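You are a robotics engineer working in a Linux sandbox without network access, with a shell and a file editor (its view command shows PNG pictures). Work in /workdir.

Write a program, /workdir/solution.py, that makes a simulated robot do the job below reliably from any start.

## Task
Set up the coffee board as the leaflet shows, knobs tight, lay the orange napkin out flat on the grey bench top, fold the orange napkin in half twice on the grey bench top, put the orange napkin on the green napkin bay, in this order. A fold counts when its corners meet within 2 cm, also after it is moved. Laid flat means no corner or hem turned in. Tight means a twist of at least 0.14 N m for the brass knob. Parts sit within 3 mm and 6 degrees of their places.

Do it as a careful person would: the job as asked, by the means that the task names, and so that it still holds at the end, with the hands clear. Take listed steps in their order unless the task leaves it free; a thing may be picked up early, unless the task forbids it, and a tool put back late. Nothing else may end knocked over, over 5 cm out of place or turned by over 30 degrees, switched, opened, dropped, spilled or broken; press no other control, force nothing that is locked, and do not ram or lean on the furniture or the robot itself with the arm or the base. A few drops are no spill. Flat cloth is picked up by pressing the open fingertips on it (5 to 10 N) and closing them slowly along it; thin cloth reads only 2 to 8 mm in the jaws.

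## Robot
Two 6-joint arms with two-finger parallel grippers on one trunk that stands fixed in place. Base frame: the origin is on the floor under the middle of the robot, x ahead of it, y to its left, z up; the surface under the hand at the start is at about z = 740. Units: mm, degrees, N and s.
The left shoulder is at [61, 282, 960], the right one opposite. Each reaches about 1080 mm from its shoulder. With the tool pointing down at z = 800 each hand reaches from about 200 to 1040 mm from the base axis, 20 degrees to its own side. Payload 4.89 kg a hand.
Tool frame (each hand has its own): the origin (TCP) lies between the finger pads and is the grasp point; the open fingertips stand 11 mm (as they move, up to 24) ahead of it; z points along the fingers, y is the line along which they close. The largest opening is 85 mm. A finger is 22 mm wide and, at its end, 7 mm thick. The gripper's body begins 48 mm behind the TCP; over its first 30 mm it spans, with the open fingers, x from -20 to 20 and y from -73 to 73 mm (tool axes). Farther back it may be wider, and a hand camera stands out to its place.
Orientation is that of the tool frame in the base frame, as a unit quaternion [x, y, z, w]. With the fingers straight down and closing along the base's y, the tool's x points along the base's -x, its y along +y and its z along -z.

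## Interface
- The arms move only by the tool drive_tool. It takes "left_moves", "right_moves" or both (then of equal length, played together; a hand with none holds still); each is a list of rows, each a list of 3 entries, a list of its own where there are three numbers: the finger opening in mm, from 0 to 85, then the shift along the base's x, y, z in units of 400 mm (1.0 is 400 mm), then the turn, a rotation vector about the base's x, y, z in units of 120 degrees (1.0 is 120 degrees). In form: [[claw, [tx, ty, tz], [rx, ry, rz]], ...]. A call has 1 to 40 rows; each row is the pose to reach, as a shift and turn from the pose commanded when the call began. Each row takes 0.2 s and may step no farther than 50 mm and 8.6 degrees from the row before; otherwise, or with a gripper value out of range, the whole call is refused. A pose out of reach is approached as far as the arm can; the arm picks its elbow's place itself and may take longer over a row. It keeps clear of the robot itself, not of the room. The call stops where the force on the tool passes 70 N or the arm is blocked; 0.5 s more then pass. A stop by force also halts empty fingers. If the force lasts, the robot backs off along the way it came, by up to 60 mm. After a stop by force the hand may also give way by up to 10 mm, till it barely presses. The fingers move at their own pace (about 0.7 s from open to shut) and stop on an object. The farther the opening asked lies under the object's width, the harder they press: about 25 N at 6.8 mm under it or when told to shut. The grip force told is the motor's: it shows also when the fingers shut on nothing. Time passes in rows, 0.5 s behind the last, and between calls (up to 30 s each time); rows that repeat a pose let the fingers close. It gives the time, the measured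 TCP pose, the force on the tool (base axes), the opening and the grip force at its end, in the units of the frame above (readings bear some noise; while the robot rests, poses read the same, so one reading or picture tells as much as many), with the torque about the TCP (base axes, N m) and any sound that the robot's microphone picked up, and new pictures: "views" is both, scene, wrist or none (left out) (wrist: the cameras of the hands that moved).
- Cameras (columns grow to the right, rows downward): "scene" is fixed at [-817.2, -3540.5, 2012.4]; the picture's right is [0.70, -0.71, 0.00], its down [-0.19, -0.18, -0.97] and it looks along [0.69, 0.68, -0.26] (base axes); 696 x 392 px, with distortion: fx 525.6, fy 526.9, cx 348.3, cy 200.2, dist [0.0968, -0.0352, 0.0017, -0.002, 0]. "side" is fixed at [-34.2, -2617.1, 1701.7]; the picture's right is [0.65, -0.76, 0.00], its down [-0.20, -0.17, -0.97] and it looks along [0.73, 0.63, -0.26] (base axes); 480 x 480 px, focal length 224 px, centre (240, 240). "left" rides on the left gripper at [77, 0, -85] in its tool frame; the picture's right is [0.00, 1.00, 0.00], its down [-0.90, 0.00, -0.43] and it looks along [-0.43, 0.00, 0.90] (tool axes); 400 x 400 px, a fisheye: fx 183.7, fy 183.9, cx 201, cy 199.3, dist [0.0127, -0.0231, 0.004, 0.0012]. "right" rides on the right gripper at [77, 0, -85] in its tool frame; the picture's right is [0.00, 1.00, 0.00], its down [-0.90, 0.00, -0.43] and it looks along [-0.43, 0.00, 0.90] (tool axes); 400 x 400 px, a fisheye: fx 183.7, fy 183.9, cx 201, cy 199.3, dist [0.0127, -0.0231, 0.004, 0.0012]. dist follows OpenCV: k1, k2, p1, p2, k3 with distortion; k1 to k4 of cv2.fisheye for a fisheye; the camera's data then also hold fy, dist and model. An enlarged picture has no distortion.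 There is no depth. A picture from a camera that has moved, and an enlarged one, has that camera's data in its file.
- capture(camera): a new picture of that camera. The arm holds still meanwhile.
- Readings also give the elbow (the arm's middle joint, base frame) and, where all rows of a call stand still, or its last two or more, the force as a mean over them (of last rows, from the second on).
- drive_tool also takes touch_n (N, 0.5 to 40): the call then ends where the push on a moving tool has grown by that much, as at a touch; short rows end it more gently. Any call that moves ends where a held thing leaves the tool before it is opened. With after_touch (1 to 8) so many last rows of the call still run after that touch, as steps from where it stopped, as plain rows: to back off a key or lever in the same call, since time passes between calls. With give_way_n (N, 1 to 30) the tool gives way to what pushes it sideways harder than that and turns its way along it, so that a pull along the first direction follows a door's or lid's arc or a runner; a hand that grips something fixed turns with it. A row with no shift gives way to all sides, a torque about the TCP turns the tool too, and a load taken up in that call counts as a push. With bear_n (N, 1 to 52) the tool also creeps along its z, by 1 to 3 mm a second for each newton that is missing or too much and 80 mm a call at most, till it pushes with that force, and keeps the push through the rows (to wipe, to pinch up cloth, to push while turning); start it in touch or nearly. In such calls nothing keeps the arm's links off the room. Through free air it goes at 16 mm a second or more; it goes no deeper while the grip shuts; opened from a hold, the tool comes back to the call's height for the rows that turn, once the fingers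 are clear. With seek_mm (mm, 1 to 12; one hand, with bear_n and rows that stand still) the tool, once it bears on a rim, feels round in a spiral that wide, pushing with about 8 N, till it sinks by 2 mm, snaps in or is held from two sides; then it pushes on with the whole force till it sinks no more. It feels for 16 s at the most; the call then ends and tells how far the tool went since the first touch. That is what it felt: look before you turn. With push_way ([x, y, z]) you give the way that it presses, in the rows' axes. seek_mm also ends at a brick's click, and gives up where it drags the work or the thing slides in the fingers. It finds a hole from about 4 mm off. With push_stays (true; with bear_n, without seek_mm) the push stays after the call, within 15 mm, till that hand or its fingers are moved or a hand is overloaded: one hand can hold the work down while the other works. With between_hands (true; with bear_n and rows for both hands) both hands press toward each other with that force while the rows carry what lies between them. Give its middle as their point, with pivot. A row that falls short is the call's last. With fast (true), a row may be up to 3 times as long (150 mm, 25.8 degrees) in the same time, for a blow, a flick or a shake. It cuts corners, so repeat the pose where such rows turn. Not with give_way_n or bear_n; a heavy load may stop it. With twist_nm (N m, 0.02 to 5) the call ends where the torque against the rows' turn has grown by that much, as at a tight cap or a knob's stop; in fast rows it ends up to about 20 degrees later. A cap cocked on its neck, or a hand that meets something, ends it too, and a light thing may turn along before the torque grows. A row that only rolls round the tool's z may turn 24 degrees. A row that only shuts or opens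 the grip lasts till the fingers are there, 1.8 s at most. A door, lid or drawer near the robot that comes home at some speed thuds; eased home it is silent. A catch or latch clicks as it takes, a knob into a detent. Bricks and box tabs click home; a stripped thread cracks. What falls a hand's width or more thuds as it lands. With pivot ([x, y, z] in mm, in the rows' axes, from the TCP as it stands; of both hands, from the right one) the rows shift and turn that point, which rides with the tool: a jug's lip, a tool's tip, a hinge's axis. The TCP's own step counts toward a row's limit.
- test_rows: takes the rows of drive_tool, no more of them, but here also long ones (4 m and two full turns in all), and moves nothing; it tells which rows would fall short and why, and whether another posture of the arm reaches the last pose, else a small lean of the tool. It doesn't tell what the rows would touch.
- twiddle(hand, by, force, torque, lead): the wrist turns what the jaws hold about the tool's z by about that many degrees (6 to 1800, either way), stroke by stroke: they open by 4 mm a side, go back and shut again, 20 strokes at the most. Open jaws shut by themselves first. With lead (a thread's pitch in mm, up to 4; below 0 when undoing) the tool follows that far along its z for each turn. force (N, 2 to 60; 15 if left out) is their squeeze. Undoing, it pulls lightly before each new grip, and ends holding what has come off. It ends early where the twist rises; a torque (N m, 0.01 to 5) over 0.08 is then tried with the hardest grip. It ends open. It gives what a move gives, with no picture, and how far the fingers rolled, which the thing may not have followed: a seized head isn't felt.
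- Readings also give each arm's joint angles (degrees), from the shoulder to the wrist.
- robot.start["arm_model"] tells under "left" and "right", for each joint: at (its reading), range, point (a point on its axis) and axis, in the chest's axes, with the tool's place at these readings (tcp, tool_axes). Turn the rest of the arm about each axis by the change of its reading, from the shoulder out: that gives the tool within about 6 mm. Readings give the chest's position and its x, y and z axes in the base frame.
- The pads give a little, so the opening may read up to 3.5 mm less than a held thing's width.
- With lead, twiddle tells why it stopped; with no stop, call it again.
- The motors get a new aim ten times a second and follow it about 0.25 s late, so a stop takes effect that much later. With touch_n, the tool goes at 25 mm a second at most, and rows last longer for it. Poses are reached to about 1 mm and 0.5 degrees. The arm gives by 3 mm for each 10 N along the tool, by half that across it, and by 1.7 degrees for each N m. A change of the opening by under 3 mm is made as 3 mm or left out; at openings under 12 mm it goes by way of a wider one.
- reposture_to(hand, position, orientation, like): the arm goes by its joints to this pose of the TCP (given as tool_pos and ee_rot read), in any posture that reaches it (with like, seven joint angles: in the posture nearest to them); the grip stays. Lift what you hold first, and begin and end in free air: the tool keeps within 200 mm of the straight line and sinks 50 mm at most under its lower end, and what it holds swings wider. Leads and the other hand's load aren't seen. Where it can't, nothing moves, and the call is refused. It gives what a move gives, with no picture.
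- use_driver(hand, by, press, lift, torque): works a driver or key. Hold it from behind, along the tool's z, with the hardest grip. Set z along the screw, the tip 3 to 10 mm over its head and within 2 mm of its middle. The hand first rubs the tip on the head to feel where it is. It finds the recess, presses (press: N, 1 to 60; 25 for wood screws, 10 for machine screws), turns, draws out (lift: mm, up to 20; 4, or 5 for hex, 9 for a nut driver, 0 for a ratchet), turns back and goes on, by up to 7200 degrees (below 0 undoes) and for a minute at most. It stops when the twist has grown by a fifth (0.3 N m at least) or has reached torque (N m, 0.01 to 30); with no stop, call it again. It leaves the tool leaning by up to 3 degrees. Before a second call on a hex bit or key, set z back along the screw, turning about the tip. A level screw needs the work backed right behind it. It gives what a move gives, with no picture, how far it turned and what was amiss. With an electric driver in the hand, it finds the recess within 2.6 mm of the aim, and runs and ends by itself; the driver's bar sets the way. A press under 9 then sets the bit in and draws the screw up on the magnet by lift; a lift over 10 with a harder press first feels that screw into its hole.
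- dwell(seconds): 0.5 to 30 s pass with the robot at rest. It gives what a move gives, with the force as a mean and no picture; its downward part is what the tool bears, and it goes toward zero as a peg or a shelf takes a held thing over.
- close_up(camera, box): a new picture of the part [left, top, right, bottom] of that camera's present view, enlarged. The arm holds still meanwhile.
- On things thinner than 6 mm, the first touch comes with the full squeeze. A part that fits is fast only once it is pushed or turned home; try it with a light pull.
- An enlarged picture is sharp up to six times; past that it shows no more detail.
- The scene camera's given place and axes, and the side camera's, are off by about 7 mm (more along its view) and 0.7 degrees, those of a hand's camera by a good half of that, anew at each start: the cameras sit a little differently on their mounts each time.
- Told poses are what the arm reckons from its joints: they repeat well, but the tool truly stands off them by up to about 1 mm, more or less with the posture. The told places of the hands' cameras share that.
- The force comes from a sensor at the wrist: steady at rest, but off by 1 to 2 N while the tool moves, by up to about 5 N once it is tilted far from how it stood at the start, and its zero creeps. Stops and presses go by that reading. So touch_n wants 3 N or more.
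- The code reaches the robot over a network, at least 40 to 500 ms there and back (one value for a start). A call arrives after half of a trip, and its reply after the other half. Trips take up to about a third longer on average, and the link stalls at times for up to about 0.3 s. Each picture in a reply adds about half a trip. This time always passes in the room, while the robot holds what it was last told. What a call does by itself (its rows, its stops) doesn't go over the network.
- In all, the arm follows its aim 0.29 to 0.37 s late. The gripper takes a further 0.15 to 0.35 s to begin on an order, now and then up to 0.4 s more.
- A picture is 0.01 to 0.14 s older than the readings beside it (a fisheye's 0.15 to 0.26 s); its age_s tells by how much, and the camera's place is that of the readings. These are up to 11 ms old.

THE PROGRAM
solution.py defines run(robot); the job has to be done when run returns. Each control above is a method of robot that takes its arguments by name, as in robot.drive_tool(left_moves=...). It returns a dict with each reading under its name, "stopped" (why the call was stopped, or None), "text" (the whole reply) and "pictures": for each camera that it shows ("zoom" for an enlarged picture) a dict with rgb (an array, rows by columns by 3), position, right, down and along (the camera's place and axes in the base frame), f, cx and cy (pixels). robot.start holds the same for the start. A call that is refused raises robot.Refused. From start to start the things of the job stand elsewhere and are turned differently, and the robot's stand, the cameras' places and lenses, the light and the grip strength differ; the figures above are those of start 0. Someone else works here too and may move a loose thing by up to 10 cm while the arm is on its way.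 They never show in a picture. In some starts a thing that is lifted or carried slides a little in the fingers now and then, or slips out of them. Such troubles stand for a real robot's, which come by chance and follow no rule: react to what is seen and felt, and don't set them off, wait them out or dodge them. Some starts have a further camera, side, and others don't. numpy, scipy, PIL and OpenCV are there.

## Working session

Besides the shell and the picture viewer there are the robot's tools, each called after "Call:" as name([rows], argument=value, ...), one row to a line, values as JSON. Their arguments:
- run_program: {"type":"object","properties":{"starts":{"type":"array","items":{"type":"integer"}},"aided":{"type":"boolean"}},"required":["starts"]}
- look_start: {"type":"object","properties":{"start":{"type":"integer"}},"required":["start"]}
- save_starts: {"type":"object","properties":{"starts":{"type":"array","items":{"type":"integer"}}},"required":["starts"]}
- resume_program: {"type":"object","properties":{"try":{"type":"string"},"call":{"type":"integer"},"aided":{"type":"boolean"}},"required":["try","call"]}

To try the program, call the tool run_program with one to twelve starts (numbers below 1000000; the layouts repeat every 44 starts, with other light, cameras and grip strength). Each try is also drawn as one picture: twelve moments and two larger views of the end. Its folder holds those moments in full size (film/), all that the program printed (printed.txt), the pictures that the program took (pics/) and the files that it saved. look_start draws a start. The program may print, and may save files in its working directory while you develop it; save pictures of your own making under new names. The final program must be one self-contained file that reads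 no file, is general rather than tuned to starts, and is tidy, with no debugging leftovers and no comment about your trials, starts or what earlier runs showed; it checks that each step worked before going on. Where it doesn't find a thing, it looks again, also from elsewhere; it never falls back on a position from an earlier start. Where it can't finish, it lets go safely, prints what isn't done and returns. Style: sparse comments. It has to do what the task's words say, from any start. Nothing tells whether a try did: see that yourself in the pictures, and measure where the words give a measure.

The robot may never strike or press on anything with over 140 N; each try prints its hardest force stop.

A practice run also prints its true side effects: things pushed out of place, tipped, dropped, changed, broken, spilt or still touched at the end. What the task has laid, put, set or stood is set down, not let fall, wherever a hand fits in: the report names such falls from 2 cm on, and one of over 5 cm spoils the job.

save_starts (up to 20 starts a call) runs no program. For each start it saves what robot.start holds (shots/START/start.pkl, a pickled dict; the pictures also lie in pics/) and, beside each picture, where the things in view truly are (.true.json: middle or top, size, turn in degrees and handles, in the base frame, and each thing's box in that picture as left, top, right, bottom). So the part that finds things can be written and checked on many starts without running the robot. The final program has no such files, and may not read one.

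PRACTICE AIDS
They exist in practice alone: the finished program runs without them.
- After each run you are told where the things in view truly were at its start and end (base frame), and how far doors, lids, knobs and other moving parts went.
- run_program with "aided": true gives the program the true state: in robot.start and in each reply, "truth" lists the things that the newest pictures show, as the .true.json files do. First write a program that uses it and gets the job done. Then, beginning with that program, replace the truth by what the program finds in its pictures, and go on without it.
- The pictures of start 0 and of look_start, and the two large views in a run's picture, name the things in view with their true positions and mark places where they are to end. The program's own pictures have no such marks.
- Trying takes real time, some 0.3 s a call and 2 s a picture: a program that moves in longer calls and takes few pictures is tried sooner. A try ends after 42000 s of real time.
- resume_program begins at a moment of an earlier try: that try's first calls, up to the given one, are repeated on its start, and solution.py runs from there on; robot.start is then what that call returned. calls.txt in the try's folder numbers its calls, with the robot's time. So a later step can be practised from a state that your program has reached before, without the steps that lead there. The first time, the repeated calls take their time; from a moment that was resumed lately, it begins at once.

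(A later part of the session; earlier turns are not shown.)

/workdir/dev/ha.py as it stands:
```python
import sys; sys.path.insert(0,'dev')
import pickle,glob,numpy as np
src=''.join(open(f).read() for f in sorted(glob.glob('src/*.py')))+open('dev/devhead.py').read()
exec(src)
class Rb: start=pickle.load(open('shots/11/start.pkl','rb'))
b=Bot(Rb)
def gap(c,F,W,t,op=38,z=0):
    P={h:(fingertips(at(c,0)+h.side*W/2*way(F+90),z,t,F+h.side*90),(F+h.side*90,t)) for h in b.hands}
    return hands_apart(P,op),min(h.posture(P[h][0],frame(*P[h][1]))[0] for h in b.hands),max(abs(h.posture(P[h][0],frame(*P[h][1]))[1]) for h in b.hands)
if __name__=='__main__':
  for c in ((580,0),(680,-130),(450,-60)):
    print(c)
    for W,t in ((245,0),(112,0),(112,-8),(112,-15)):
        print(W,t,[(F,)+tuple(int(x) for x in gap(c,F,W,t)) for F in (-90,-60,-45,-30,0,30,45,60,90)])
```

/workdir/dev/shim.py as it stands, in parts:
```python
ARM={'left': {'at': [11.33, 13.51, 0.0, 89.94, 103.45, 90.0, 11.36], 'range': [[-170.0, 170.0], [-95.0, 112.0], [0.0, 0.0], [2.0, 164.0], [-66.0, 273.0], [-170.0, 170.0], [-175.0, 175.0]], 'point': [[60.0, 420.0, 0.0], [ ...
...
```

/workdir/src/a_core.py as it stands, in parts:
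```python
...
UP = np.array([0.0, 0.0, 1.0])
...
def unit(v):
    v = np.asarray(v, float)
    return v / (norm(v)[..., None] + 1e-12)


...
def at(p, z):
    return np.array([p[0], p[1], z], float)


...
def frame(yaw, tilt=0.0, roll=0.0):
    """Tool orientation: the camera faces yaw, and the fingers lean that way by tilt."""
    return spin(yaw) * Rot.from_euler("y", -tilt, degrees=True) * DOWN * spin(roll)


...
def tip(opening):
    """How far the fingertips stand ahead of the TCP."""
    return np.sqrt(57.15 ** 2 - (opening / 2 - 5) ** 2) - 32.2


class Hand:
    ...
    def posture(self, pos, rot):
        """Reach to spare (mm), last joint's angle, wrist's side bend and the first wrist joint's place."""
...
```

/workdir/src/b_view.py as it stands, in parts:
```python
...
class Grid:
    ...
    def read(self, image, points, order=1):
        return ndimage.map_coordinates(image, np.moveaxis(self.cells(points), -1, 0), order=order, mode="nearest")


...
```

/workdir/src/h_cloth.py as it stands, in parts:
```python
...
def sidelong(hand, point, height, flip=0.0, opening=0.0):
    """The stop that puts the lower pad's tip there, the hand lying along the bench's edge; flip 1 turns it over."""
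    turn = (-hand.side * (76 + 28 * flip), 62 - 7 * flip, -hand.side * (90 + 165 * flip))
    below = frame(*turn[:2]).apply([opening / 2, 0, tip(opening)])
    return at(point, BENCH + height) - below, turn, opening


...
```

```bash
cd /workdir && for s in 8 12 1 14; do echo == $s; grep -n "blocked" runs/055_start$s/trace.txt | head -3 | cut -c1-700; grep -n -B6 -m1 "blocked" runs/055_start$s/log.txt | cut -c1-250; done
```

```text
== 8
443:443 t=1308.1 rt=2569 drive_tool {} left [408.8, -124.6, 747.1] w=72.0 F=[-0.9, 0.9, 0.4] right [408.4, -434.5, 745.5] w=72.3 F=[1.1, 0.0, 0.0] STOP:stopped in row 8 (left hand): the arm was blocked (forearm on something outside); the commanded pose is now the measured one ['the left forearm leant on something, up to 29 N', 'stops so far: 1', 'stopped in row 8 (left hand): the arm was blocked (forearm on something outside); the commanded pose is now the measured one']
470:470 t=1384.5 rt=2654 drive_tool {} left [399.1, -130.6, 758.4] w=72.0 F=[-1.2, 1.2, 0.5] right [409.6, -436.1, 749.3] w=72.3 F=[0.7, -0.3, 0.3] STOP:stopped in row 8 (left hand): the arm was blocked (forearm on something outside); the commanded pose is now the measured one ['the left forearm leant on something, up to 79 N', 'hardest press of base, trunk or arm so far: 67 N', 'stops so far: 2', 'stopped in row 8 (left hand): the arm was blocked (forearm on something outside); the commanded pose is now the measured one']
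497:497 t=1460.2 rt=2738 drive_tool {} left [408.8, -127.1, 748.7] w=72.0 F=[-0.8, 1.2, 1.0] right [408.5, -434.3, 748.4] w=72.3 F=[1.5, 0.0, 0.2] STOP:stopped in row 8 (left hand): the arm was blocked; the commanded pose is now the measured one ['the left forearm leant on something, up to 31 N', 'hardest press of base, trunk or arm so far: 67 N', 'stops so far: 3', 'stopped in row 8 (left hand): the arm was blocked; the commanded pose is now the measured one']
221-  pull [13.57 13.57] [array([-0.3, -2. ,  5.7]), array([-1.9,  1.6,  4.5])]
222-s16 t1253 c424 look sh 0.96 size [280,268] yaw 0 at [591,-148] sq [255,110] | open 0.94 sides [260,260,269,272] diag 375 376 z [3,1,1,1]
223-FLAT 1253.9
224-s17 t1257 c427 folds 0 sh 0.96 size [280,268] yaw 0 at [591,-148] sq [257,112] | open 0.94 sides [260,260,269,272] diag 375 376 z [3,1,1,1]
225-s18 t1282 c435 lined sh 0.97 size [272,277] yaw 3 at [589,-283] sq [257,113] | open 0.96 sides [261,261,270,271] diag 376 376 z [3,1,1,1]
226-   edge x [-22,242,233,-22] true-est [[-1,2,-4]] [[8,1,-2]] [[15,3,-13]] [[4,-4,-4]]
227: trouble a move was stopped: stopped in row 8 (left hand): the arm was blocked (forearm on something outside); the commanded pose is now the measured one
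== 12
442:442 t=1273.4 rt=2093 drive_tool {} left [457.7, -138.9, 738.5] w=72.4 F=[0.2, 0.3, 1.7] right [458.8, -438.2, 738.1] w=72.4 F=[0.3, 0.2, 0.9] STOP:stopped in row 9 (left hand): the arm was blocked; the commanded pose is now the measured one ['the left forearm leant on something, up to 37 N', 'stops so far: 1', 'stopped in row 9 (left hand): the arm was blocked; the commanded pose is now the measured one']
477:477 t=1375.7 rt=2216 drive_tool {} left [446.8, -141.6, 745.7] w=72.4 F=[0.5, -0.7, 1.1] right [459.0, -446.6, 738.9] w=72.4 F=[0.3, 0.6, 1.4] STOP:stopped in row 9 (left hand): the arm was blocked; the commanded pose is now the measured one ['the left forearm leant on something, up to 41 N', 'hardest press of base, trunk or arm so far: 38 N', 'stops so far: 2', 'stopped in row 9 (left hand): the arm was blocked; the commanded pose is now the measured one']
512:512 t=1477.7 rt=2341 drive_tool {} left [446.9, -140.2, 744.1] w=72.4 F=[0.4, -1.0, 1.6] right [458.7, -443.9, 737.6] w=72.4 F=[0.4, 0.5, 0.8] STOP:stopped in row 9 (left hand): the arm was blocked; the commanded pose is now the measured one ['the left forearm leant on something, up to 40 N', 'hardest press of base, trunk or arm so far: 38 N', 'stops so far: 3', 'stopped in row 9 (left hand): the arm was blocked; the commanded pose is now the measured one']
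213-s8 t1194 c415 look sh 0.98 size [278,271] yaw 3 at [660,-166] sq [261,100] | open 0.97 sides [266,269,271,274] diag 377 387 z [5,1,4,1]
214-FLAT 1194.2
215-s9 t1197 c418 folds 0 sh 0.98 size [279,270] yaw 4 at [661,-166] sq [261,102] | open 0.97 sides [266,269,271,274] diag 377 387 z [5,1,4,1]
216-s10 t1222 c426 lined sh 0.98 size [274,274] yaw 5 at [630,-275] sq [262,102] | open 0.97 sides [267,269,271,269] diag 375 385 z [4,1,4,1]
217-s11 t1244 c434 lined sh 0.97 size [276,270] yaw 3 at [633,-287] sq [257,105] | open 0.95 sides [262,270,270,268] diag 374 383 z [4,1,4,1]
218-   edge x [-18,244,239,-27] true-est [[19,-2,2]] [[29,2,-1]] [[31,-3,-1]] [[28,-8,0]]
219: trouble a move was stopped: stopped in row 9 (left hand): the arm was blocked; the commanded pose is now the measured one
== 1
479:479 t=1256.2 rt=2451 drive_tool {} left [394.0, -116.9, 738.4] w=72.4 F=[-0.3, -2.0, 0.5] right [408.5, -277.8, 734.8] w=72.1 F=[1.5, -1.3, -0.6] STOP:stopped in row 10 (left hand): the arm was blocked; the commanded pose is now the measured one ['the left forearm leant on something, up to 59 N', 'hardest press of base, trunk or arm so far: 58 N', 'stops so far: 1', 'stopped in row 10 (left hand): the arm was blocked; the commanded pose is now the measured one']
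506:506 t=1324.6 rt=2543 drive_tool {} left [395.0, -115.5, 739.8] w=72.4 F=[-0.1, -0.9, 0.6] right [409.1, -279.6, 736.5] w=72.4 F=[1.4, -1.1, -0.6] STOP:stopped in row 10 (left hand): the arm was blocked (forearm on something outside); the commanded pose is now the measured one ['the left forearm leant on something, up to 51 N', 'hardest press of base, trunk or arm so far: 58 N', 'stops so far: 2', 'stopped in row 10 (left hand): the arm was blocked (forearm on something outside); the commanded pose is now the measured one']
533:533 t=1391.5 rt=2631 drive_tool {} left [408.5, -111.6, 740.3] w=72.4 F=[-0.3, -1.2, 0.7] right [408.7, -285.0, 738.7] w=72.4 F=[2.2, -0.9, -0.8] STOP:stopped in row 9 (left hand): the arm was blocked (forearm on something outside); the commanded pose is now the measured one ['the left forearm leant on something, up to 33 N', 'hardest press of base, trunk or arm so far: 58 N', 'stops so far: 3', 'stopped in row 9 (left hand): the arm was blocked (forearm on something outside); the commanded pose is now the measured one']
224-   placed c446 [1,-5,-33]#2 [1,6,-28]#3 [1.7, 1.7] PAIRS [-10,-2,34]=35 [-14,1,28]=31 top 35
225-   free c450 [] PAIRS [-3,4,0]=5 [0,0,1]=1 top 10
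226-   dabbed c460 [] PAIRS [-3,4,0]=5 [0,0,1]=1 top 10
227-s13 t1211 c463 folds 1 sh 0.50 size [137,276] yaw 1 at [540,-189] sq [128,112] | open 0.5 PAIRS [-3,4,0]=5 [0,0,1]=1 top 10
228-s14 t1233 c471 lined sh 0.50 size [277,137] yaw -3 at [589,-199] sq [128,108] | open 0.5 PAIRS [-4,-3,0]=5 [2,-2,0]=3 top 10
229-   edge x [-20,245,246,-24] true-est [[3,2,-11],[-2,0,-8]] [[6,1,-2],[3,2,-2]] [[5,134,0]] [[2,131,-6]]
230: trouble a move was stopped: stopped in row 10 (left hand): the arm was blocked; the commanded pose is now the measured one
== 14
416:416 t=1295.0 rt=2603 drive_tool {} left [394.8, -113.1, 736.7] w=72.3 F=[2.1, 1.0, 1.0] right [408.5, -246.6, 734.9] w=72.3 F=[2.0, 0.5, -0.3] STOP:stopped in row 11 (left hand): the arm was blocked; the commanded pose is now the measured one ['the left forearm leant on something, up to 63 N', 'head pan, tilt: [12.3, 49.7]', 'hardest press of base, trunk or arm so far: 50 N', 'stops so far: 1', 'stopped in row 11 (left hand): the arm was blocked; the commanded pose is now the measured one']
443:443 t=1372.1 rt=2705 drive_tool {} left [394.1, -114.8, 738.2] w=72.3 F=[1.9, 1.3, 1.0] right [409.6, -247.4, 735.2] w=72.3 F=[1.8, 0.6, -0.1] STOP:stopped in row 11 (left hand): the arm was blocked; the commanded pose is now the measured one ['the left forearm leant on something, up to 50 N', 'head pan, tilt: [12.3, 49.7]', 'hardest press of base, trunk or arm so far: 50 N', 'stops so far: 2', 'stopped in row 11 (left hand): the arm was blocked; the commanded pose is now the measured one']
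470:470 t=1449.5 rt=2792 drive_tool {} left [394.6, -112.2, 737.0] w=72.3 F=[1.5, 1.3, 0.6] right [408.6, -252.1, 734.8] w=72.3 F=[2.0, 0.5, -0.2] STOP:stopped in row 11 (left hand): the arm was blocked (forearm on something outside); the commanded pose is now the measured one ['the left forearm leant on something, up to 58 N', 'head pan, tilt: [12.3, 49.7]', 'hardest press of base, trunk or arm so far: 50 N', 'stops so far: 3', 'stopped in row 11 (left hand): the arm was blocked (forearm on something outside); the commanded pose is now the measured one']
201-   placed c383 [3,-12,-28]#3 [1,1,-31]#2 [1.6, 1.6] PAIRS [-16,-2,29]=33 [-9,3,33]=34 top 34
202-   free c387 [] PAIRS [4,-2,0]=4 [-6,-7,2]=9 top 13
203-   dabbed c397 [] PAIRS [4,-2,0]=4 [-5,-7,1]=9 top 11
204-s15 t1243 c400 folds 1 sh 0.50 size [142,276] yaw -2 at [540,-189] sq [127,110] | open 0.5 PAIRS [4,-2,0]=4 [-5,-7,1]=9 top 11
205-s16 t1267 c408 lined sh 0.50 size [279,139] yaw -4 at [591,-184] sq [126,110] | open 0.5 PAIRS [2,4,0]=4 [5,-4,2]=7 top 11
206-   edge x [-19,248,248,-26] true-est [[-2,3,-5],[-4,-1,-1]] [[0,0,-3],[5,-4,-1]] [[5,123,2]] [[3,130,-1]]
207: trouble a move was stopped: stopped in row 11 (left hand): the arm was blocked; the commanded pose is now the measured one
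```

```bash
cd /workdir && cat dev/k4.py | head -40; for s in 10 15 21; do echo == $s; grep -n "scoop " runs/055_start$s/log.txt | cut -c1-200; grep  "lined" runs/055_start$s/log.txt | cut -c1-80;  done; sed -n 438,446p runs/055_start8/trace.txt | cut -c1-300; ls runs/055_start8 | head -30; ls runs/055_start8/film
```

```text
exec(open('dev/ha.py').read().split("def gap(")[0]); exec(open('dev/states.py').read()); exec(open('dev/naph.py').read())
L,R=b.hands; K={k.name:k for k in COUNTS}
np.set_printoptions(precision=0,suppress=True)
for s in STATES:
    sc=Scene(b); sc.things=[Thing(K[n],Place(p,y)) for n,p,y in STATES[s]['things'] if n!='post holder']; sc.fronts=STATES[s]['fronts']; by=sc.one(BOARD).place.pos[1]
    w=workplace(sc); print(s,sc.front,folding_line(sc)-by,farthest(sc,(w[1]+100,w[1]-100),255)-sc.front,farthest(sc,(w[1]+100,w[1]-100),3)-sc.front,
      [roomy(sc,{L:(w+[a*120,120,0],0),R:(w+[-a*120,-120,0],0)},16) for a in (1,-1)])
    end=sc.one(BOARD).place.world(BAY)+95*way(-45)
    if s in(4,11):
      for r in (80,55,20,6):
        p,t=hanging(end,r); print('   ',r,p-end,np.array(t),np.array(L.posture(p,frame(*t))[:3]),round(arm_room(sc,L,p,t)),sc.crowding(body(L,p,t,20)))
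      for r in (10,45,80):
        p,t=hanging(at((sc.front+115,folding_line(sc)-65),740),r); print('   lift',r,np.array(t),np.array(L.posture(p,frame(*t))[:3]))
== 10
226:  scoop [(1.5, array([-1.1,  2.6,  0.7])), (1.5, array([ 1.4, -2. , -3. ]))]
236:  scoop [(2.0, array([-1.8, -0.8,  3.1])), (2.0, array([ 1.2,  1.7, -1.7]))]
246:  scoop [(3.2, array([-0.4,  2. ,  4.1]))]
s19 t1102 c448 lined sh 0.95 size [270,275] yaw 2 at [632,-131] sq [249,108] | o
s22 t1200 c487 lined sh 0.49 size [281,137] yaw -2 at [642,-138] sq [128,98] | o
s25 t1285 c521 lined sh 0.26 size [139,140] yaw -2 at [570,2] sq [126,104] | ope
== 15
187:  scoop [(1.6, array([-4. , -1.4,  1.9])), (1.6, array([-0.3, -0.2,  1.2]))]
197:  scoop [(1.6, array([-3.7, -4.6,  2.3])), (2.0, array([-0.9,  2. ,  2.1]))]
207:  scoop [(3.1, array([-3.1, -2.5, 10.6]))]
s10 t945 c373 lined sh 0.97 size [270,272] yaw 1 at [632,-91] sq [255,97] | open
s13 t1042 c412 lined sh 0.49 size [276,135] yaw -3 at [635,-97] sq [125,97] | op
s16 t1126 c446 lined sh 0.25 size [137,139] yaw -1 at [567,23] sq [131,97] | ope
== 21
258:  scoop [(1.7, array([ 5.7, -6.6, -3.5])), (1.4, array([ 2. , -1.6,  0.7]))]
269:  scoop [(2.0, array([ 4.1, -9.7,  2.1])), (2.0, array([1.9, 2.7, 3.1]))]
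279:  scoop [(3.1, array([ 6.3, -8.5,  5.2]))]
s37 t1352 c567 lined sh 0.97 size [271,274] yaw -0 at [586,-114] sq [253,102] | 
s40 t1450 c606 lined sh 0.49 size [280,135] yaw -4 at [588,-118] sq [129,107] | 
s41 t1467 c614 lined sh 0.49 size [280,135] yaw -1 at [589,-118] sq [127,108] | 
s44 t1551 c648 lined sh 0.26 size [140,138] yaw -1 at [518,40] sq [128,103] | op
438 t=1292.3 rt=2545 drive_tool {} left [499.3, -280.4, 756.1] w=80.0 F=[-2.3, 0.3, 0.1]  []
439 t=1295.6 rt=2555 drive_tool {'bear_n': 4} left [449.2, -276.6, 754.0] w=80.3 F=[-0.5, 0.3, 3.0]  []
440 t=1297.8 rt=2560 drive_tool {} left [448.0, -276.1, 812.1] w=80.0 F=[-2.3, 0.4, -0.7]  []
441 t=1301.9 rt=2564 drive_tool {} left [428.4, -77.3, 899.8] w=72.0 F=[-2.1, 0.3, -0.5] right [427.6, -482.5, 901.2] w=72.3 F=[0.5, -0.4, 0.4]  []
442 t=1305.5 rt=2567 drive_tool {} left [408.4, -125.0, 829.4] w=72.0 F=[-0.4, 0.9, 0.8] right [408.8, -435.4, 829.4] w=72.3 F=[1.3, -0.7, 0.7]  []
443 t=1308.1 rt=2569 drive_tool {} left [408.8, -124.6, 747.1] w=72.0 F=[-0.9, 0.9, 0.4] right [408.4, -434.5, 745.5] w=72.3 F=[1.1, 0.0, 0.0] STOP:stopped in row 8 (left hand): the arm was blocked (forearm on something outside); the commanded pose is now the measured one ['the left forearm leant on
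444 t=1310.2 rt=2571 drive_tool {} left [393.3, -65.1, 747.6] w=72.0 F=[-0.8, 0.9, 0.5]  ['the left forearm leant on something, up to 5 N', 'stops so far: 1']
445 t=1311.9 rt=2572 drive_tool {} left [393.5, -65.1, 747.5] w=72.0 F=[-0.7, 0.8, 0.8]  ['stops so far: 1']
446 t=1314.0 rt=2574 drive_tool {} left [383.8, -22.3, 770.9] w=72.0 F=[-1.0, 0.1, 0.2]  ['stops so far: 1']
calls.txt
film
film.png
log.txt
pics
printed.txt
s01_look.png
s02_round.png
s03_look.png
s04_round.png
s05_look.png
s06_round.png
s07_look.png
s08_round.png
s09_look.png
s10_look.png
s11_look.png
s12_round.png
s13_look.png
s14_round.png
s15_look.png
s16_look.png
s17_folds.png
s18_lined.png
s19_folds.png
s20_folds.png
s21_folds.png
s22_folds.png
s23_folds.png
s24_folds.png
00_0s.png
01_42s.png
02_94s.png
03_152s.png
04_217s.png
05_392s.png
06_695s.png
07_1057s.png
08_1239s.png
09_1454s.png
10_1792s.png
11_2067s.png
```

```bash
cd /workdir && cat dev/ha.py | head -30; cat > dev/k5.py <<'E'
exec(open('dev/ha.py').read().split("def gap(")[0])
L,R=b.hands
np.set_printoptions(precision=0,suppress=True)
def joints(hand,pos,turn):
    rot=frame(*turn); sl,roll,bend,j=hand.posture(np.array(pos,float),rot)
    wr=pos-hand.length*rot.apply(UP)
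    return sl,roll,bend,j,wr
for y in (100,50,0,-50,-100,-125,-150,-200):
    p,t,o=sidelong(L,(408,y),-44,0,72); sl,roll,bend,j,wr=joints(L,p,t)
    print(y,p,round(sl),round(roll),round(bend),'joint',j,'wrist',wr)
print(L.span,L.offset,L.link,L.length,L.base)
E
python3 dev/k5.py; grep -A12 '"left"' start0/pics/000_left.json | head -0; python3 - <<'E'
exec(open('/workdir/dev/shim.py').read().split('class Shim')[0])
for k in ('at','point','axis'): print(k,ARM['left'][k])
E
```

```text
import sys; sys.path.insert(0,'dev')
import pickle,glob,numpy as np
src=''.join(open(f).read() for f in sorted(glob.glob('src/*.py')))+open('dev/devhead.py').read()
exec(src)
class Rb: start=pickle.load(open('shots/11/start.pkl','rb'))
b=Bot(Rb)
def gap(c,F,W,t,op=38,z=0):
    P={h:(fingertips(at(c,0)+h.side*W/2*way(F+90),z,t,F+h.side*90),(F+h.side*90,t)) for h in b.hands}
    return hands_apart(P,op),min(h.posture(P[h][0],frame(*P[h][1]))[0] for h in b.hands),max(abs(h.posture(P[h][0],frame(*P[h][1]))[1]) for h in b.hands)
if __name__=='__main__':
  for c in ((580,0),(680,-130),(450,-60)):
    print(c)
    for W,t in ((245,0),(112,0),(112,-8),(112,-15)):
        print(W,t,[(F,)+tuple(int(x) for x in gap(c,F,W,t)) for F in (-90,-60,-45,-30,0,30,45,60,90)])
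100 [409.  97. 735.] 12 -21 -60 joint [254. 432. 817.] wrist [357. 305. 849.]
50 [409.  47. 735.] 52 -38 -56 joint [287. 396. 795.] wrist [357. 255. 849.]
0 [409.  -3. 735.] 91 -49 -51 joint [319. 353. 782.] wrist [357. 205. 849.]
-50 [409. -53. 735.] 130 -57 -46 joint [345. 304. 775.] wrist [357. 155. 849.]
-100 [ 409. -103.  735.] 168 -63 -40 joint [367. 252. 770.] wrist [357. 105. 849.]
-125 [ 409. -128.  735.] 188 -65 -38 joint [376. 225. 769.] wrist [357.  80. 849.]
-150 [ 409. -153.  735.] 208 -67 -36 joint [385. 198. 767.] wrist [357.  55. 849.]
-200 [ 409. -203.  735.] 249 -71 -32 joint [399. 143. 766.] wrist [357.   5. 849.]
816.9479666307275 134.01885000000001 99.96625999999999 242.05304999999996 [ 60. 420. 960.]
at [11.33, 13.51, 0.0, 89.94, 103.45, 90.0, 11.36]
point [[60.0, 420.0, 0.0], [32.9, 284.7, 0.0], [32.9, 284.7, 0.0], [155.9, 393.6, 413.2], [529.8, 318.7, 322.1], [504.8, 194.2, 322.1], [602.9, 174.6, 222.1]]
axis [[0.0, 0.0, -1.0], [0.1965, 0.9805, 0.0], [0.0, 0.0, 0.0], [0.1965, 0.9805, 0.0], [-0.1965, -0.9805, 0.0], [0.9805, -0.1965, 0.0001], [-0.0001, 0.0001, 1.0]]
```

View /workdir/runs/055_start8/film.png

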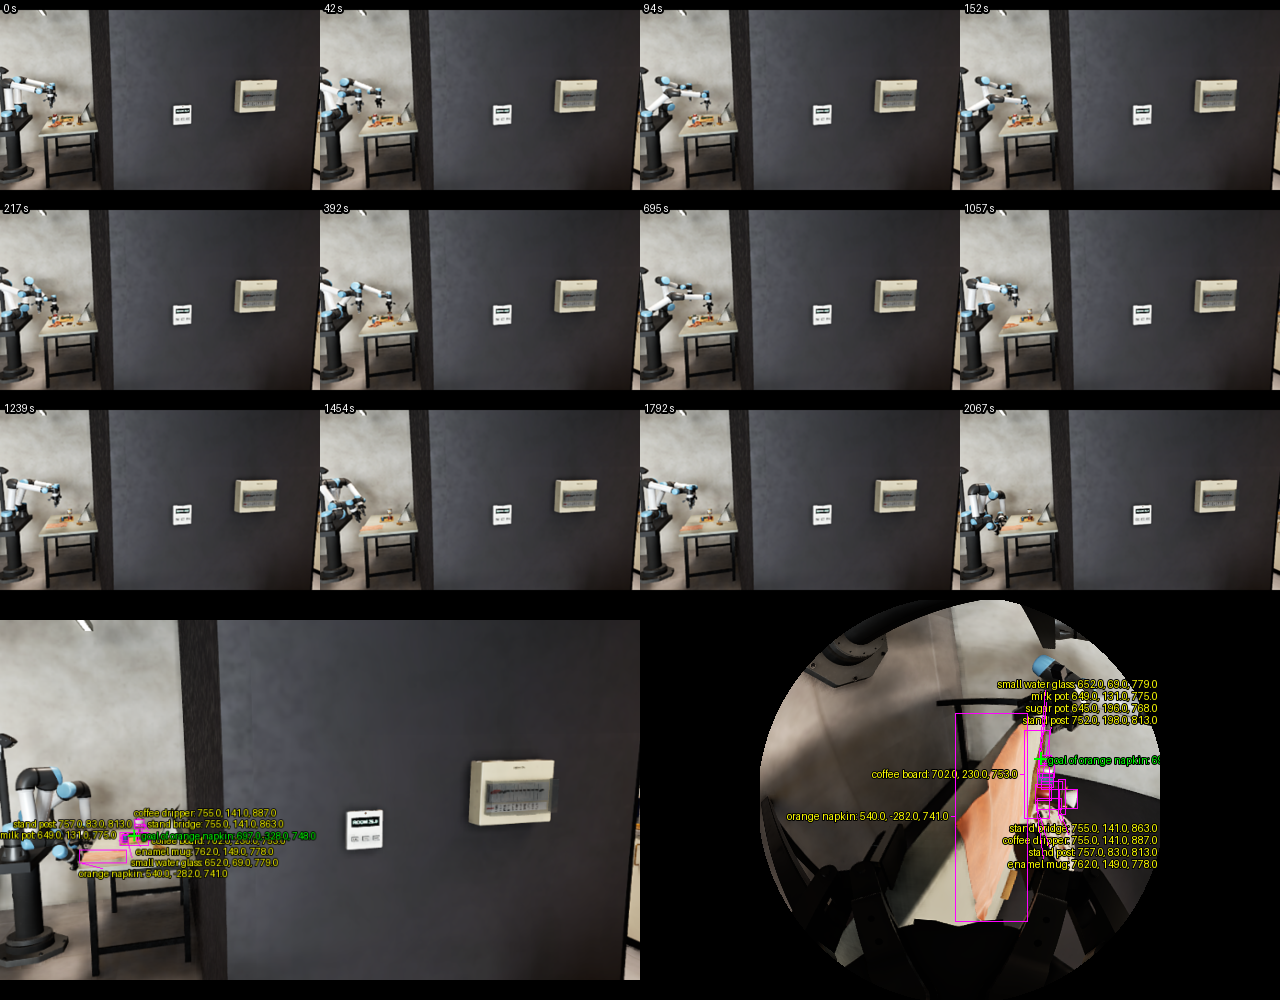

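```bash
cd /workdir && cat > dev/k5.py <<'E'
exec(open('dev/ha.py').read().split("def gap(")[0])
L,R=b.hands
np.set_printoptions(precision=0,suppress=True,linewidth=200)
def edge_room(hand,pos,turn,front,ext=62,rad=39):
    pos=np.array(pos,float); rot=frame(*turn); j=hand.posture(pos,rot)[3]
    ahead=unit(at(j-hand.base,0)); across=np.cross(UP,ahead); a=np.linspace(0,2*np.pi,36)[:,None]
    P=np.concatenate([j+across*hand.side*e+rad*(np.cos(a)*ahead+np.sin(a)*UP) for e in (ext,0,-60,-127-45)])
    dx,dz=front-P[:,0],P[:,2]-740
    return np.where((dx<0)&(dz<0),np.maximum(dx,dz),np.hypot(np.maximum(dx,0),np.maximum(dz,0))).min()
if __name__=='__main__':
  T=(-76,62,-90)
  for p,f in (((408.8,-124.6,747.1),425),((457.7,-138.9,738.5),475),((408.5,-111.6,740.3),425),((408.6,-113,737),425),((409,-28,735),425),((459,-48,735),475)):
    print(p,f,round(edge_room(L,p,T,f)))
  for f in (425,475,525):
    print('front',f)
    for yaw,t in ((76,62),(72,58),(68,62),(76,54),(70,55),(66,52)):
        row=[]
        for y in (0,-50,-100,-150,-200,-250):
            turn=(-yaw,t,-90); p=np.array([f-17,y,696.])-frame(-yaw,t).apply([36,0,tip(72)])
            row.append(round(edge_room(L,p,turn,f)))
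        print(yaw,t,row)
E
python3 dev/k5.py
```

```text
(408.8, -124.6, 747.1) 425 7
(457.7, -138.9, 738.5) 475 5
(408.5, -111.6, 740.3) 425 5
(408.6, -113, 737) 425 2
(409, -28, 735) 425 44
(459, -48, 735) 475 42
front 425
76 62 [62, 29, 5, -7, -13, -15]
72 58 [68, 39, 19, 7, 3, 2]
68 62 [67, 36, 12, -2, -12, -15]
76 54 [73, 49, 32, 25, 23, 22]
70 55 [72, 47, 29, 19, 16, 15]
66 52 [77, 55, 40, 31, 28, 27]
front 475
76 62 [71, 40, 16, -2, -10, -14]
72 58 [77, 50, 29, 14, 5, 3]
68 62 [76, 47, 24, 6, -4, -12]
76 54 [82, 58, 40, 29, 25, 23]
70 55 [82, 57, 38, 25, 18, 16]
66 52 [87, 65, 48, 37, 30, 28]
front 525
76 62 [78, 49, 25, 6, -4, -11]
72 58 [85, 59, 38, 22, 11, 4]
68 62 [84, 57, 34, 16, 3, -7]
76 54 [89, 66, 48, 35, 27, 24]
70 55 [89, 66, 47, 32, 23, 17]
66 52 [95, 73, 56, 43, 35, 30]
```

```bash
cd /workdir && cat dev/nl.sh dev/ns.py dev/mg.py; python3 dev/mg.py runs/055_start9/s0[1-9]*.png runs/055_start9/s1*.png runs/055_start9/s2[0-4]*.png -c 6 -s 240; sed -n '/BOARD DONE/,$p' runs/055_start9/log.txt | grep -v STATE | cut -c1-170 | head -70
```

```text
#!/bin/bash
# napkin log + montage of a run folder (default last)
d=${1:-$(ls -d /workdir/runs/* | tail -1)}; date; sed -n '/^BOARD DONE/,$p' $d/log.txt | grep -v -E '^STATE|^   check|^ board' > /tmp/l.txt; [ -s /tmp/l.txt ] || cp $d/log.txt /tmp/l.txt
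sed 's/array(//g;s/np.float64//g' /tmp/l.txt | cut -c1-${4:-230}; python3 /workdir/dev/mg.py $d/s[0-9]*.png -c ${2:-6} -s ${3:-260}; tail -1 $d/calls.txt
import sys,re,glob
# short napkin story per start
for d in sys.argv[1:]:
    t=open(d+'/log.txt').read(); k=t.find('BOARD DONE')
    if k<0: print(d[5:],'no board'); continue
    out=[]
    for l in t[k:].split('\n'):
        m=re.match(r's(\d+) t(\d+) c\d+ (\w+)( \d)? sh (\S+).*sq \[(\d+),(\d+)\]( \| open (\S+))?',l)
        if m:
            if m[3]=='look': out.append(f'{m[1]}:{(m[9] or m[5])[1:]}'+(f'/{m[6]}/{m[7]}' if float(m[5])>.85 else ''))
            elif m[3]=='bay': out.append('BAY '+' '.join(re.findall(r'SPREAD \d+ xy \d+',l)))
            elif m[3]=='folds': out.append(f'[F{m[4].strip()} s{m[1]} t{m[2]} '+' '.join(re.findall(r'=\d+|SPREAD \d+',l))+']')
        elif l.startswith('  pull'): out.append('p')
        elif l.startswith('  taut'): out.append('R')
        elif l.startswith(('BOARD','FLAT','NAPKIN','TROUBLE','CRASH','holder',' trouble')): out.append('{'+re.sub(r' +',' ',l.replace(' trouble ','').replace('the ',''))[:60]+'}')
    o=[]
    for x in out:
        if len(o)>1 and x==o[-2] and x[0]=='{': continue
        o.append(x)
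    print(d[5:],' '.join(o)[:1500])
import sys, cv2, numpy as np
def montage(files,out,cols=4,rot=False,size=None):
    ims=[cv2.imread(f) if isinstance(f,str) else f for f in files]
    if rot: ims=[i[::-1,::-1] for i in ims]
    if size: ims=[cv2.resize(i,(size,int(size*i.shape[0]/i.shape[1])),interpolation=cv2.INTER_AREA if size<i.shape[1] else cv2.INTER_CUBIC) for i in ims]
    H=max(i.shape[0] for i in ims);W=max(i.shape[1] for i in ims)
    cols=min(cols,len(ims));rows=(len(ims)+cols-1)//cols
    M=np.zeros((rows*H,cols*W,3),np.uint8)
    for k,i in enumerate(ims): M[k//cols*H:k//cols*H+i.shape[0],k%cols*W:k%cols*W+i.shape[1]]=i
    cv2.imwrite(out,M)
if __name__=='__main__':
    import argparse
    a=argparse.ArgumentParser();a.add_argument('f',nargs='+');a.add_argument('-c',type=int,default=4);a.add_argument('-r',action='store_true');a.add_argument('-s',type=int);a.add_argument('-o',default='/workdir/dev/m.png')
    a=a.parse_args();montage(a.f,a.o,a.c,a.r,a.s)
BOARD DONE 857.6 c313
   check post holder [ 789.36 -127.86  740.  ] 81.2 0.78 1.0
   check post holder [ 789.42 -128.05  740.  ] 81.2 0.94 0.9
 seen post holder [ 789.42 -128.05  740.  ] moved [ 0.05 -0.19  0.  ] no truth
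 gripped post holder 50.0 [ 0.18  0.65 -0.24] [ 0.3 -0.9  0.5] 20.6
 held post holder 50.0 change [ 0.06 -0.32 -0.78] [-0.2   0.01 -0.  ] 0.94 no truth
 down post holder [ 0.54 -0.52 -0.58] [ 0.2 -0.5  0.6] True
   check post holder [ 863.59 -327.94  740.  ] 81.2 0.79 0.67
holder at [ 863.59 -327.94  740.  ] 81.2 for [ 863.35 -327.86  740.  ] 81.21 from [ 789.42 -128.05  740.  ] 81.21
s1 t892 c335 look sh 0.27 size [236,139] yaw 8 at [601,-79] sq [70,121] | open 0.31 sides [76,205,102,224] diag 259 199 z [8,1,1,2]
  hem [(3.0, [708, -3], [492, -25]), (5.8, [708, -3], [501, -95])]
s3 t912 c343 look sh 0.29 size [148,221] yaw -9 at [656,0] sq [48,169] | open 0.32 sides [34,194,116,228] diag 223 200 z [2,18,1,2]
  hem [(1.0, [673, 105], [683, -114]), (1.4, [673, 105], [569, -88])]
  pinch 40 [('left', 2.3), ('right', 1.6)]
   pinched c347 [-16,1,-8]#1 [6,-45,-1]#2 [2.3, 1.6] sides [56,164,120,222] diag 215 177 z [1,23,13,2]
  taut 127.8 187.9 [(2.3, np.float64(-1.3)), (1.6, np.float64(1.1))]
   laid c350 [-16,1,-8]#1 [5,-31,2]#2 [2.3, 1.6] sides [36,210,187,223] diag 244 200 z [1,12,1,3]
s5 t944 c355 look sh 0.39 size [210,212] yaw -35 at [749,17] sq [30,156] | open 0.41 sides [28,217,188,221] diag 241 208 z [1,13,1,3]
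  hem [(1.3, [780, 121], [609, -6]), (2.1, [609, -6], [759, -118])]
  pinch 40 [('left', 2.3), ('right', 2.3)]
   pinched c359 [2,40,-1]#0 [8,-22,10]#3 [2.3, 2.3] sides [37,217,185,183] diag 250 174 z [16,20,1,1]
  taut 123.27 124.31 [(2.9, np.float64(0.7)), (2.3, np.float64(-0.9))]
   laid c362 [10,38,-14]#0 [-5,-10,3]#3 [2.9, 2.3] sides [103,212,210,175] diag 265 217 z [21,1,1,0]
s7 t1010 c386 look sh 0.83 size [267,255] yaw 29 at [683,44] sq [214,143] | open 0.86 sides [214,253,262,243] diag 380 302 z [4,1,1,4]
  hem [(2.4, [733, 170], [856, -3]), (2.5, [506, 90], [608, -97])]
  pinch 40 [('left', 2.0), ('right', 2.0)]
   pinched c390 [1,47,11]#1 [-17,-23,9]#2 [2.0, 2.0] sides [237,194,261,245] diag 358 299 z [4,1,1,3]
  taut 122.23 125.7 [(2.0, np.float64(2.0)), (2.0, np.float64(-1.9))]
   laid c393 [38,-17,-6]#1 [-17,-27,2]#2 [2.0, 2.0] sides [225,145,264,162] diag 317 254 z [1,9,1,9]
s9 t1040 c398 look sh 0.78 size [271,228] yaw 0 at [646,28] sq [200,138] | open 0.78 sides [223,203,264,157] diag 326 275 z [1,5,1,9]
  pull [28. 28.] [array([-2.6, -1.3,  4.6]), array([2.3, 1.7, 3.8])]
s10 t1053 c405 look sh 0.71 size [285,216] yaw 3 at [658,44] sq [198,115] | open 0.72 sides [219,189,261,151] diag 284 301 z [1,6,1,6]
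  hem [(1.3, [533, 130], [522, -67]), (3.6, [794, 143], [777, -56])]
s12 t1071 c413 look sh 0.75 size [287,225] yaw 6 at [635,3] sq [205,118] | open 0.76 sides [217,198,262,171] diag 295 308 z [1,5,1,6]
  pull [28. 28.] [array([ 1.8, -0.8,  4.1]), array([-1.8,  0.4,  4.1])]
s13 t1083 c420 look sh 0.78 size [281,227] yaw 2 at [627,5] sq [205,122] | open 0.78 sides [223,205,263,189] diag 342 279 z [1,6,1,6]
  pull [28. 28.] [array([-2.4, -0.8,  4.3]), array([3.1, 1.5, 4.8])]
s14 t1096 c427 look sh 0.76 size [282,228] yaw 5 at [620,-3] sq [209,121] | open 0.76 sides [217,202,264,186] diag 306 310 z [1,4,1,6]
  hem [(1.0, [495, 94], [491, -125]), (3.8, [751, 103], [747, -105])]
  pinch 40 [('left', 2.0), ('right', 2.0)]
   pinched c431 [7,-11,11]#0 [10,-24,9]#3 [2.0, 2.0] sides [216,202,264,136] diag 291 291 z [1,5,1,3]
  taut 123.9 125.8 [(2.0, np.float64(-1.4)), (2.0, np.float64(0.7))]
   laid c434 [-5,-38,3]#0 [-3,-16,3]#3 [2.0, 2.0] sides [216,204,251,106] diag 276 274 z [1,6,1,1]
s16 t1125 c439 look sh 0.75 size [278,233] yaw 2 at [633,37] sq [173,144] | open 0.76 sides [214,203,254,131] diag 276 293 z [1,6,1,1]
  hem [(2.1, [767, 139], [760, -70]), (2.9, [734, 157], [760, -70])]
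  pinch 40 [('left', 2.0), ('right', 2.0)]
   pinched c443 [36,7,-2]#1 [-14,-22,11]#2 [2.0, 2.0] sides [202,161,258,140] diag 269 276 z [1,12,1,4]
  taut 122.31 126.1 [(2.0, np.float64(0.0)), (2.0, np.float64(-0.4))]
   laid c446 [46,25,-2]#1 [-10,-28,2]#2 [2.0, 2.0] sides [212,189,267,184] diag 321 282 z [1,5,1,8]
s18 t1157 c451 look sh 0.80 size [273,239] yaw -2 at [642,41] sq [213,134] | open 0.81 sides [212,229,266,183] diag 332 294 z [1,6,1,8]
  pull [28. 28.] [array([-3.6, -1.5,  4.8]), array([3.7, 1.6, 4.2])]
s19 t1171 c461 look sh 0.75 size [282,235] yaw 1 at [651,55] sq [205,136] | open 0.77 sides [218,225,255,174] diag 291 323 z [1,5,1,6]
  pull [28. 28.] [array([ 1.3, -1.5,  4.8]), array([-2.8,  0.3,  6.1])]
s20 t1185 c471 look sh 0.80 size [267,248] yaw 2 at [652,45] sq [216,134] | open 0.82 sides [213,243,268,185] diag 336 304 z [1,5,1,6]
  hem [(1.3, [517, 154], [524, -61]), (3.8, [745, 170], [783, -72])]
  pinch 40 [('left', 2.0), ('right', 2.0)]
   pinched c475 [-3,-14,11]#0 [13,-24,7]#3 [2.0, 2.0] sides [205,241,270,133] diag 308 283 z [1,5,1,5]
  taut 122.7 125.8 [(2.0, np.float64(-0.4)), (2.0, np.float64(0.2))]
   laid c478 [-12,-15,3]#0 [-2,-15,3]#3 [2.0, 2.0] sides [216,236,255,126] diag 300 283 z [1,8,1,1]
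s22 t1215 c483 look sh 0.85 size [269,251] yaw -2 at [637,31] sq [211,156] | open 0.85 sides [216,235,256,178] diag 320 303 z [1,8,1,1]
  hem [(2.2, [732, 153], [761, -97]), (2.9, [773, 115], [761, -97])]
  pinch 40 [('left', 2.0), ('right', 2.0)]
   pinched c487 [-3,3,6]#1 [-16,-24,9]#2 [2.0, 2.0] sides [219,172,257,178] diag 300 289 z [1,6,1,1]
  taut 145.6 155.3 [(2.0, np.float64(-2.2)), (2.0, np.float64(1.5))]
   laid c490 [-3,-1,4]#1 [-15,-28,2]#2 [2.0, 2.0] sides [233,182,267,183] diag 317 301 z [1,1,1,8]
s24 t1245 c495 look sh 0.85 size [273,260] yaw -7 at [660,29] sq [212,147] | open 0.85 sides [233,244,268,181] diag 330 322 z [1,3,1,8]
  hem [(2.3, [546, 143], [518, -67]), (3.5, [765, 145], [775, -115])]
  pinch 40 [('left', 2.0), ('right', 2.3)]
   pinched c499 [2,-14,10]#0 [9,-20,4]#3 [2.0, 2.3] sides [231,243,266,129] diag 307 302 z [1,4,1,8]
  taut 122.8 126.21 [(2.0, np.float64(-0.9)), (2.3, np.float64(0.6))]
```

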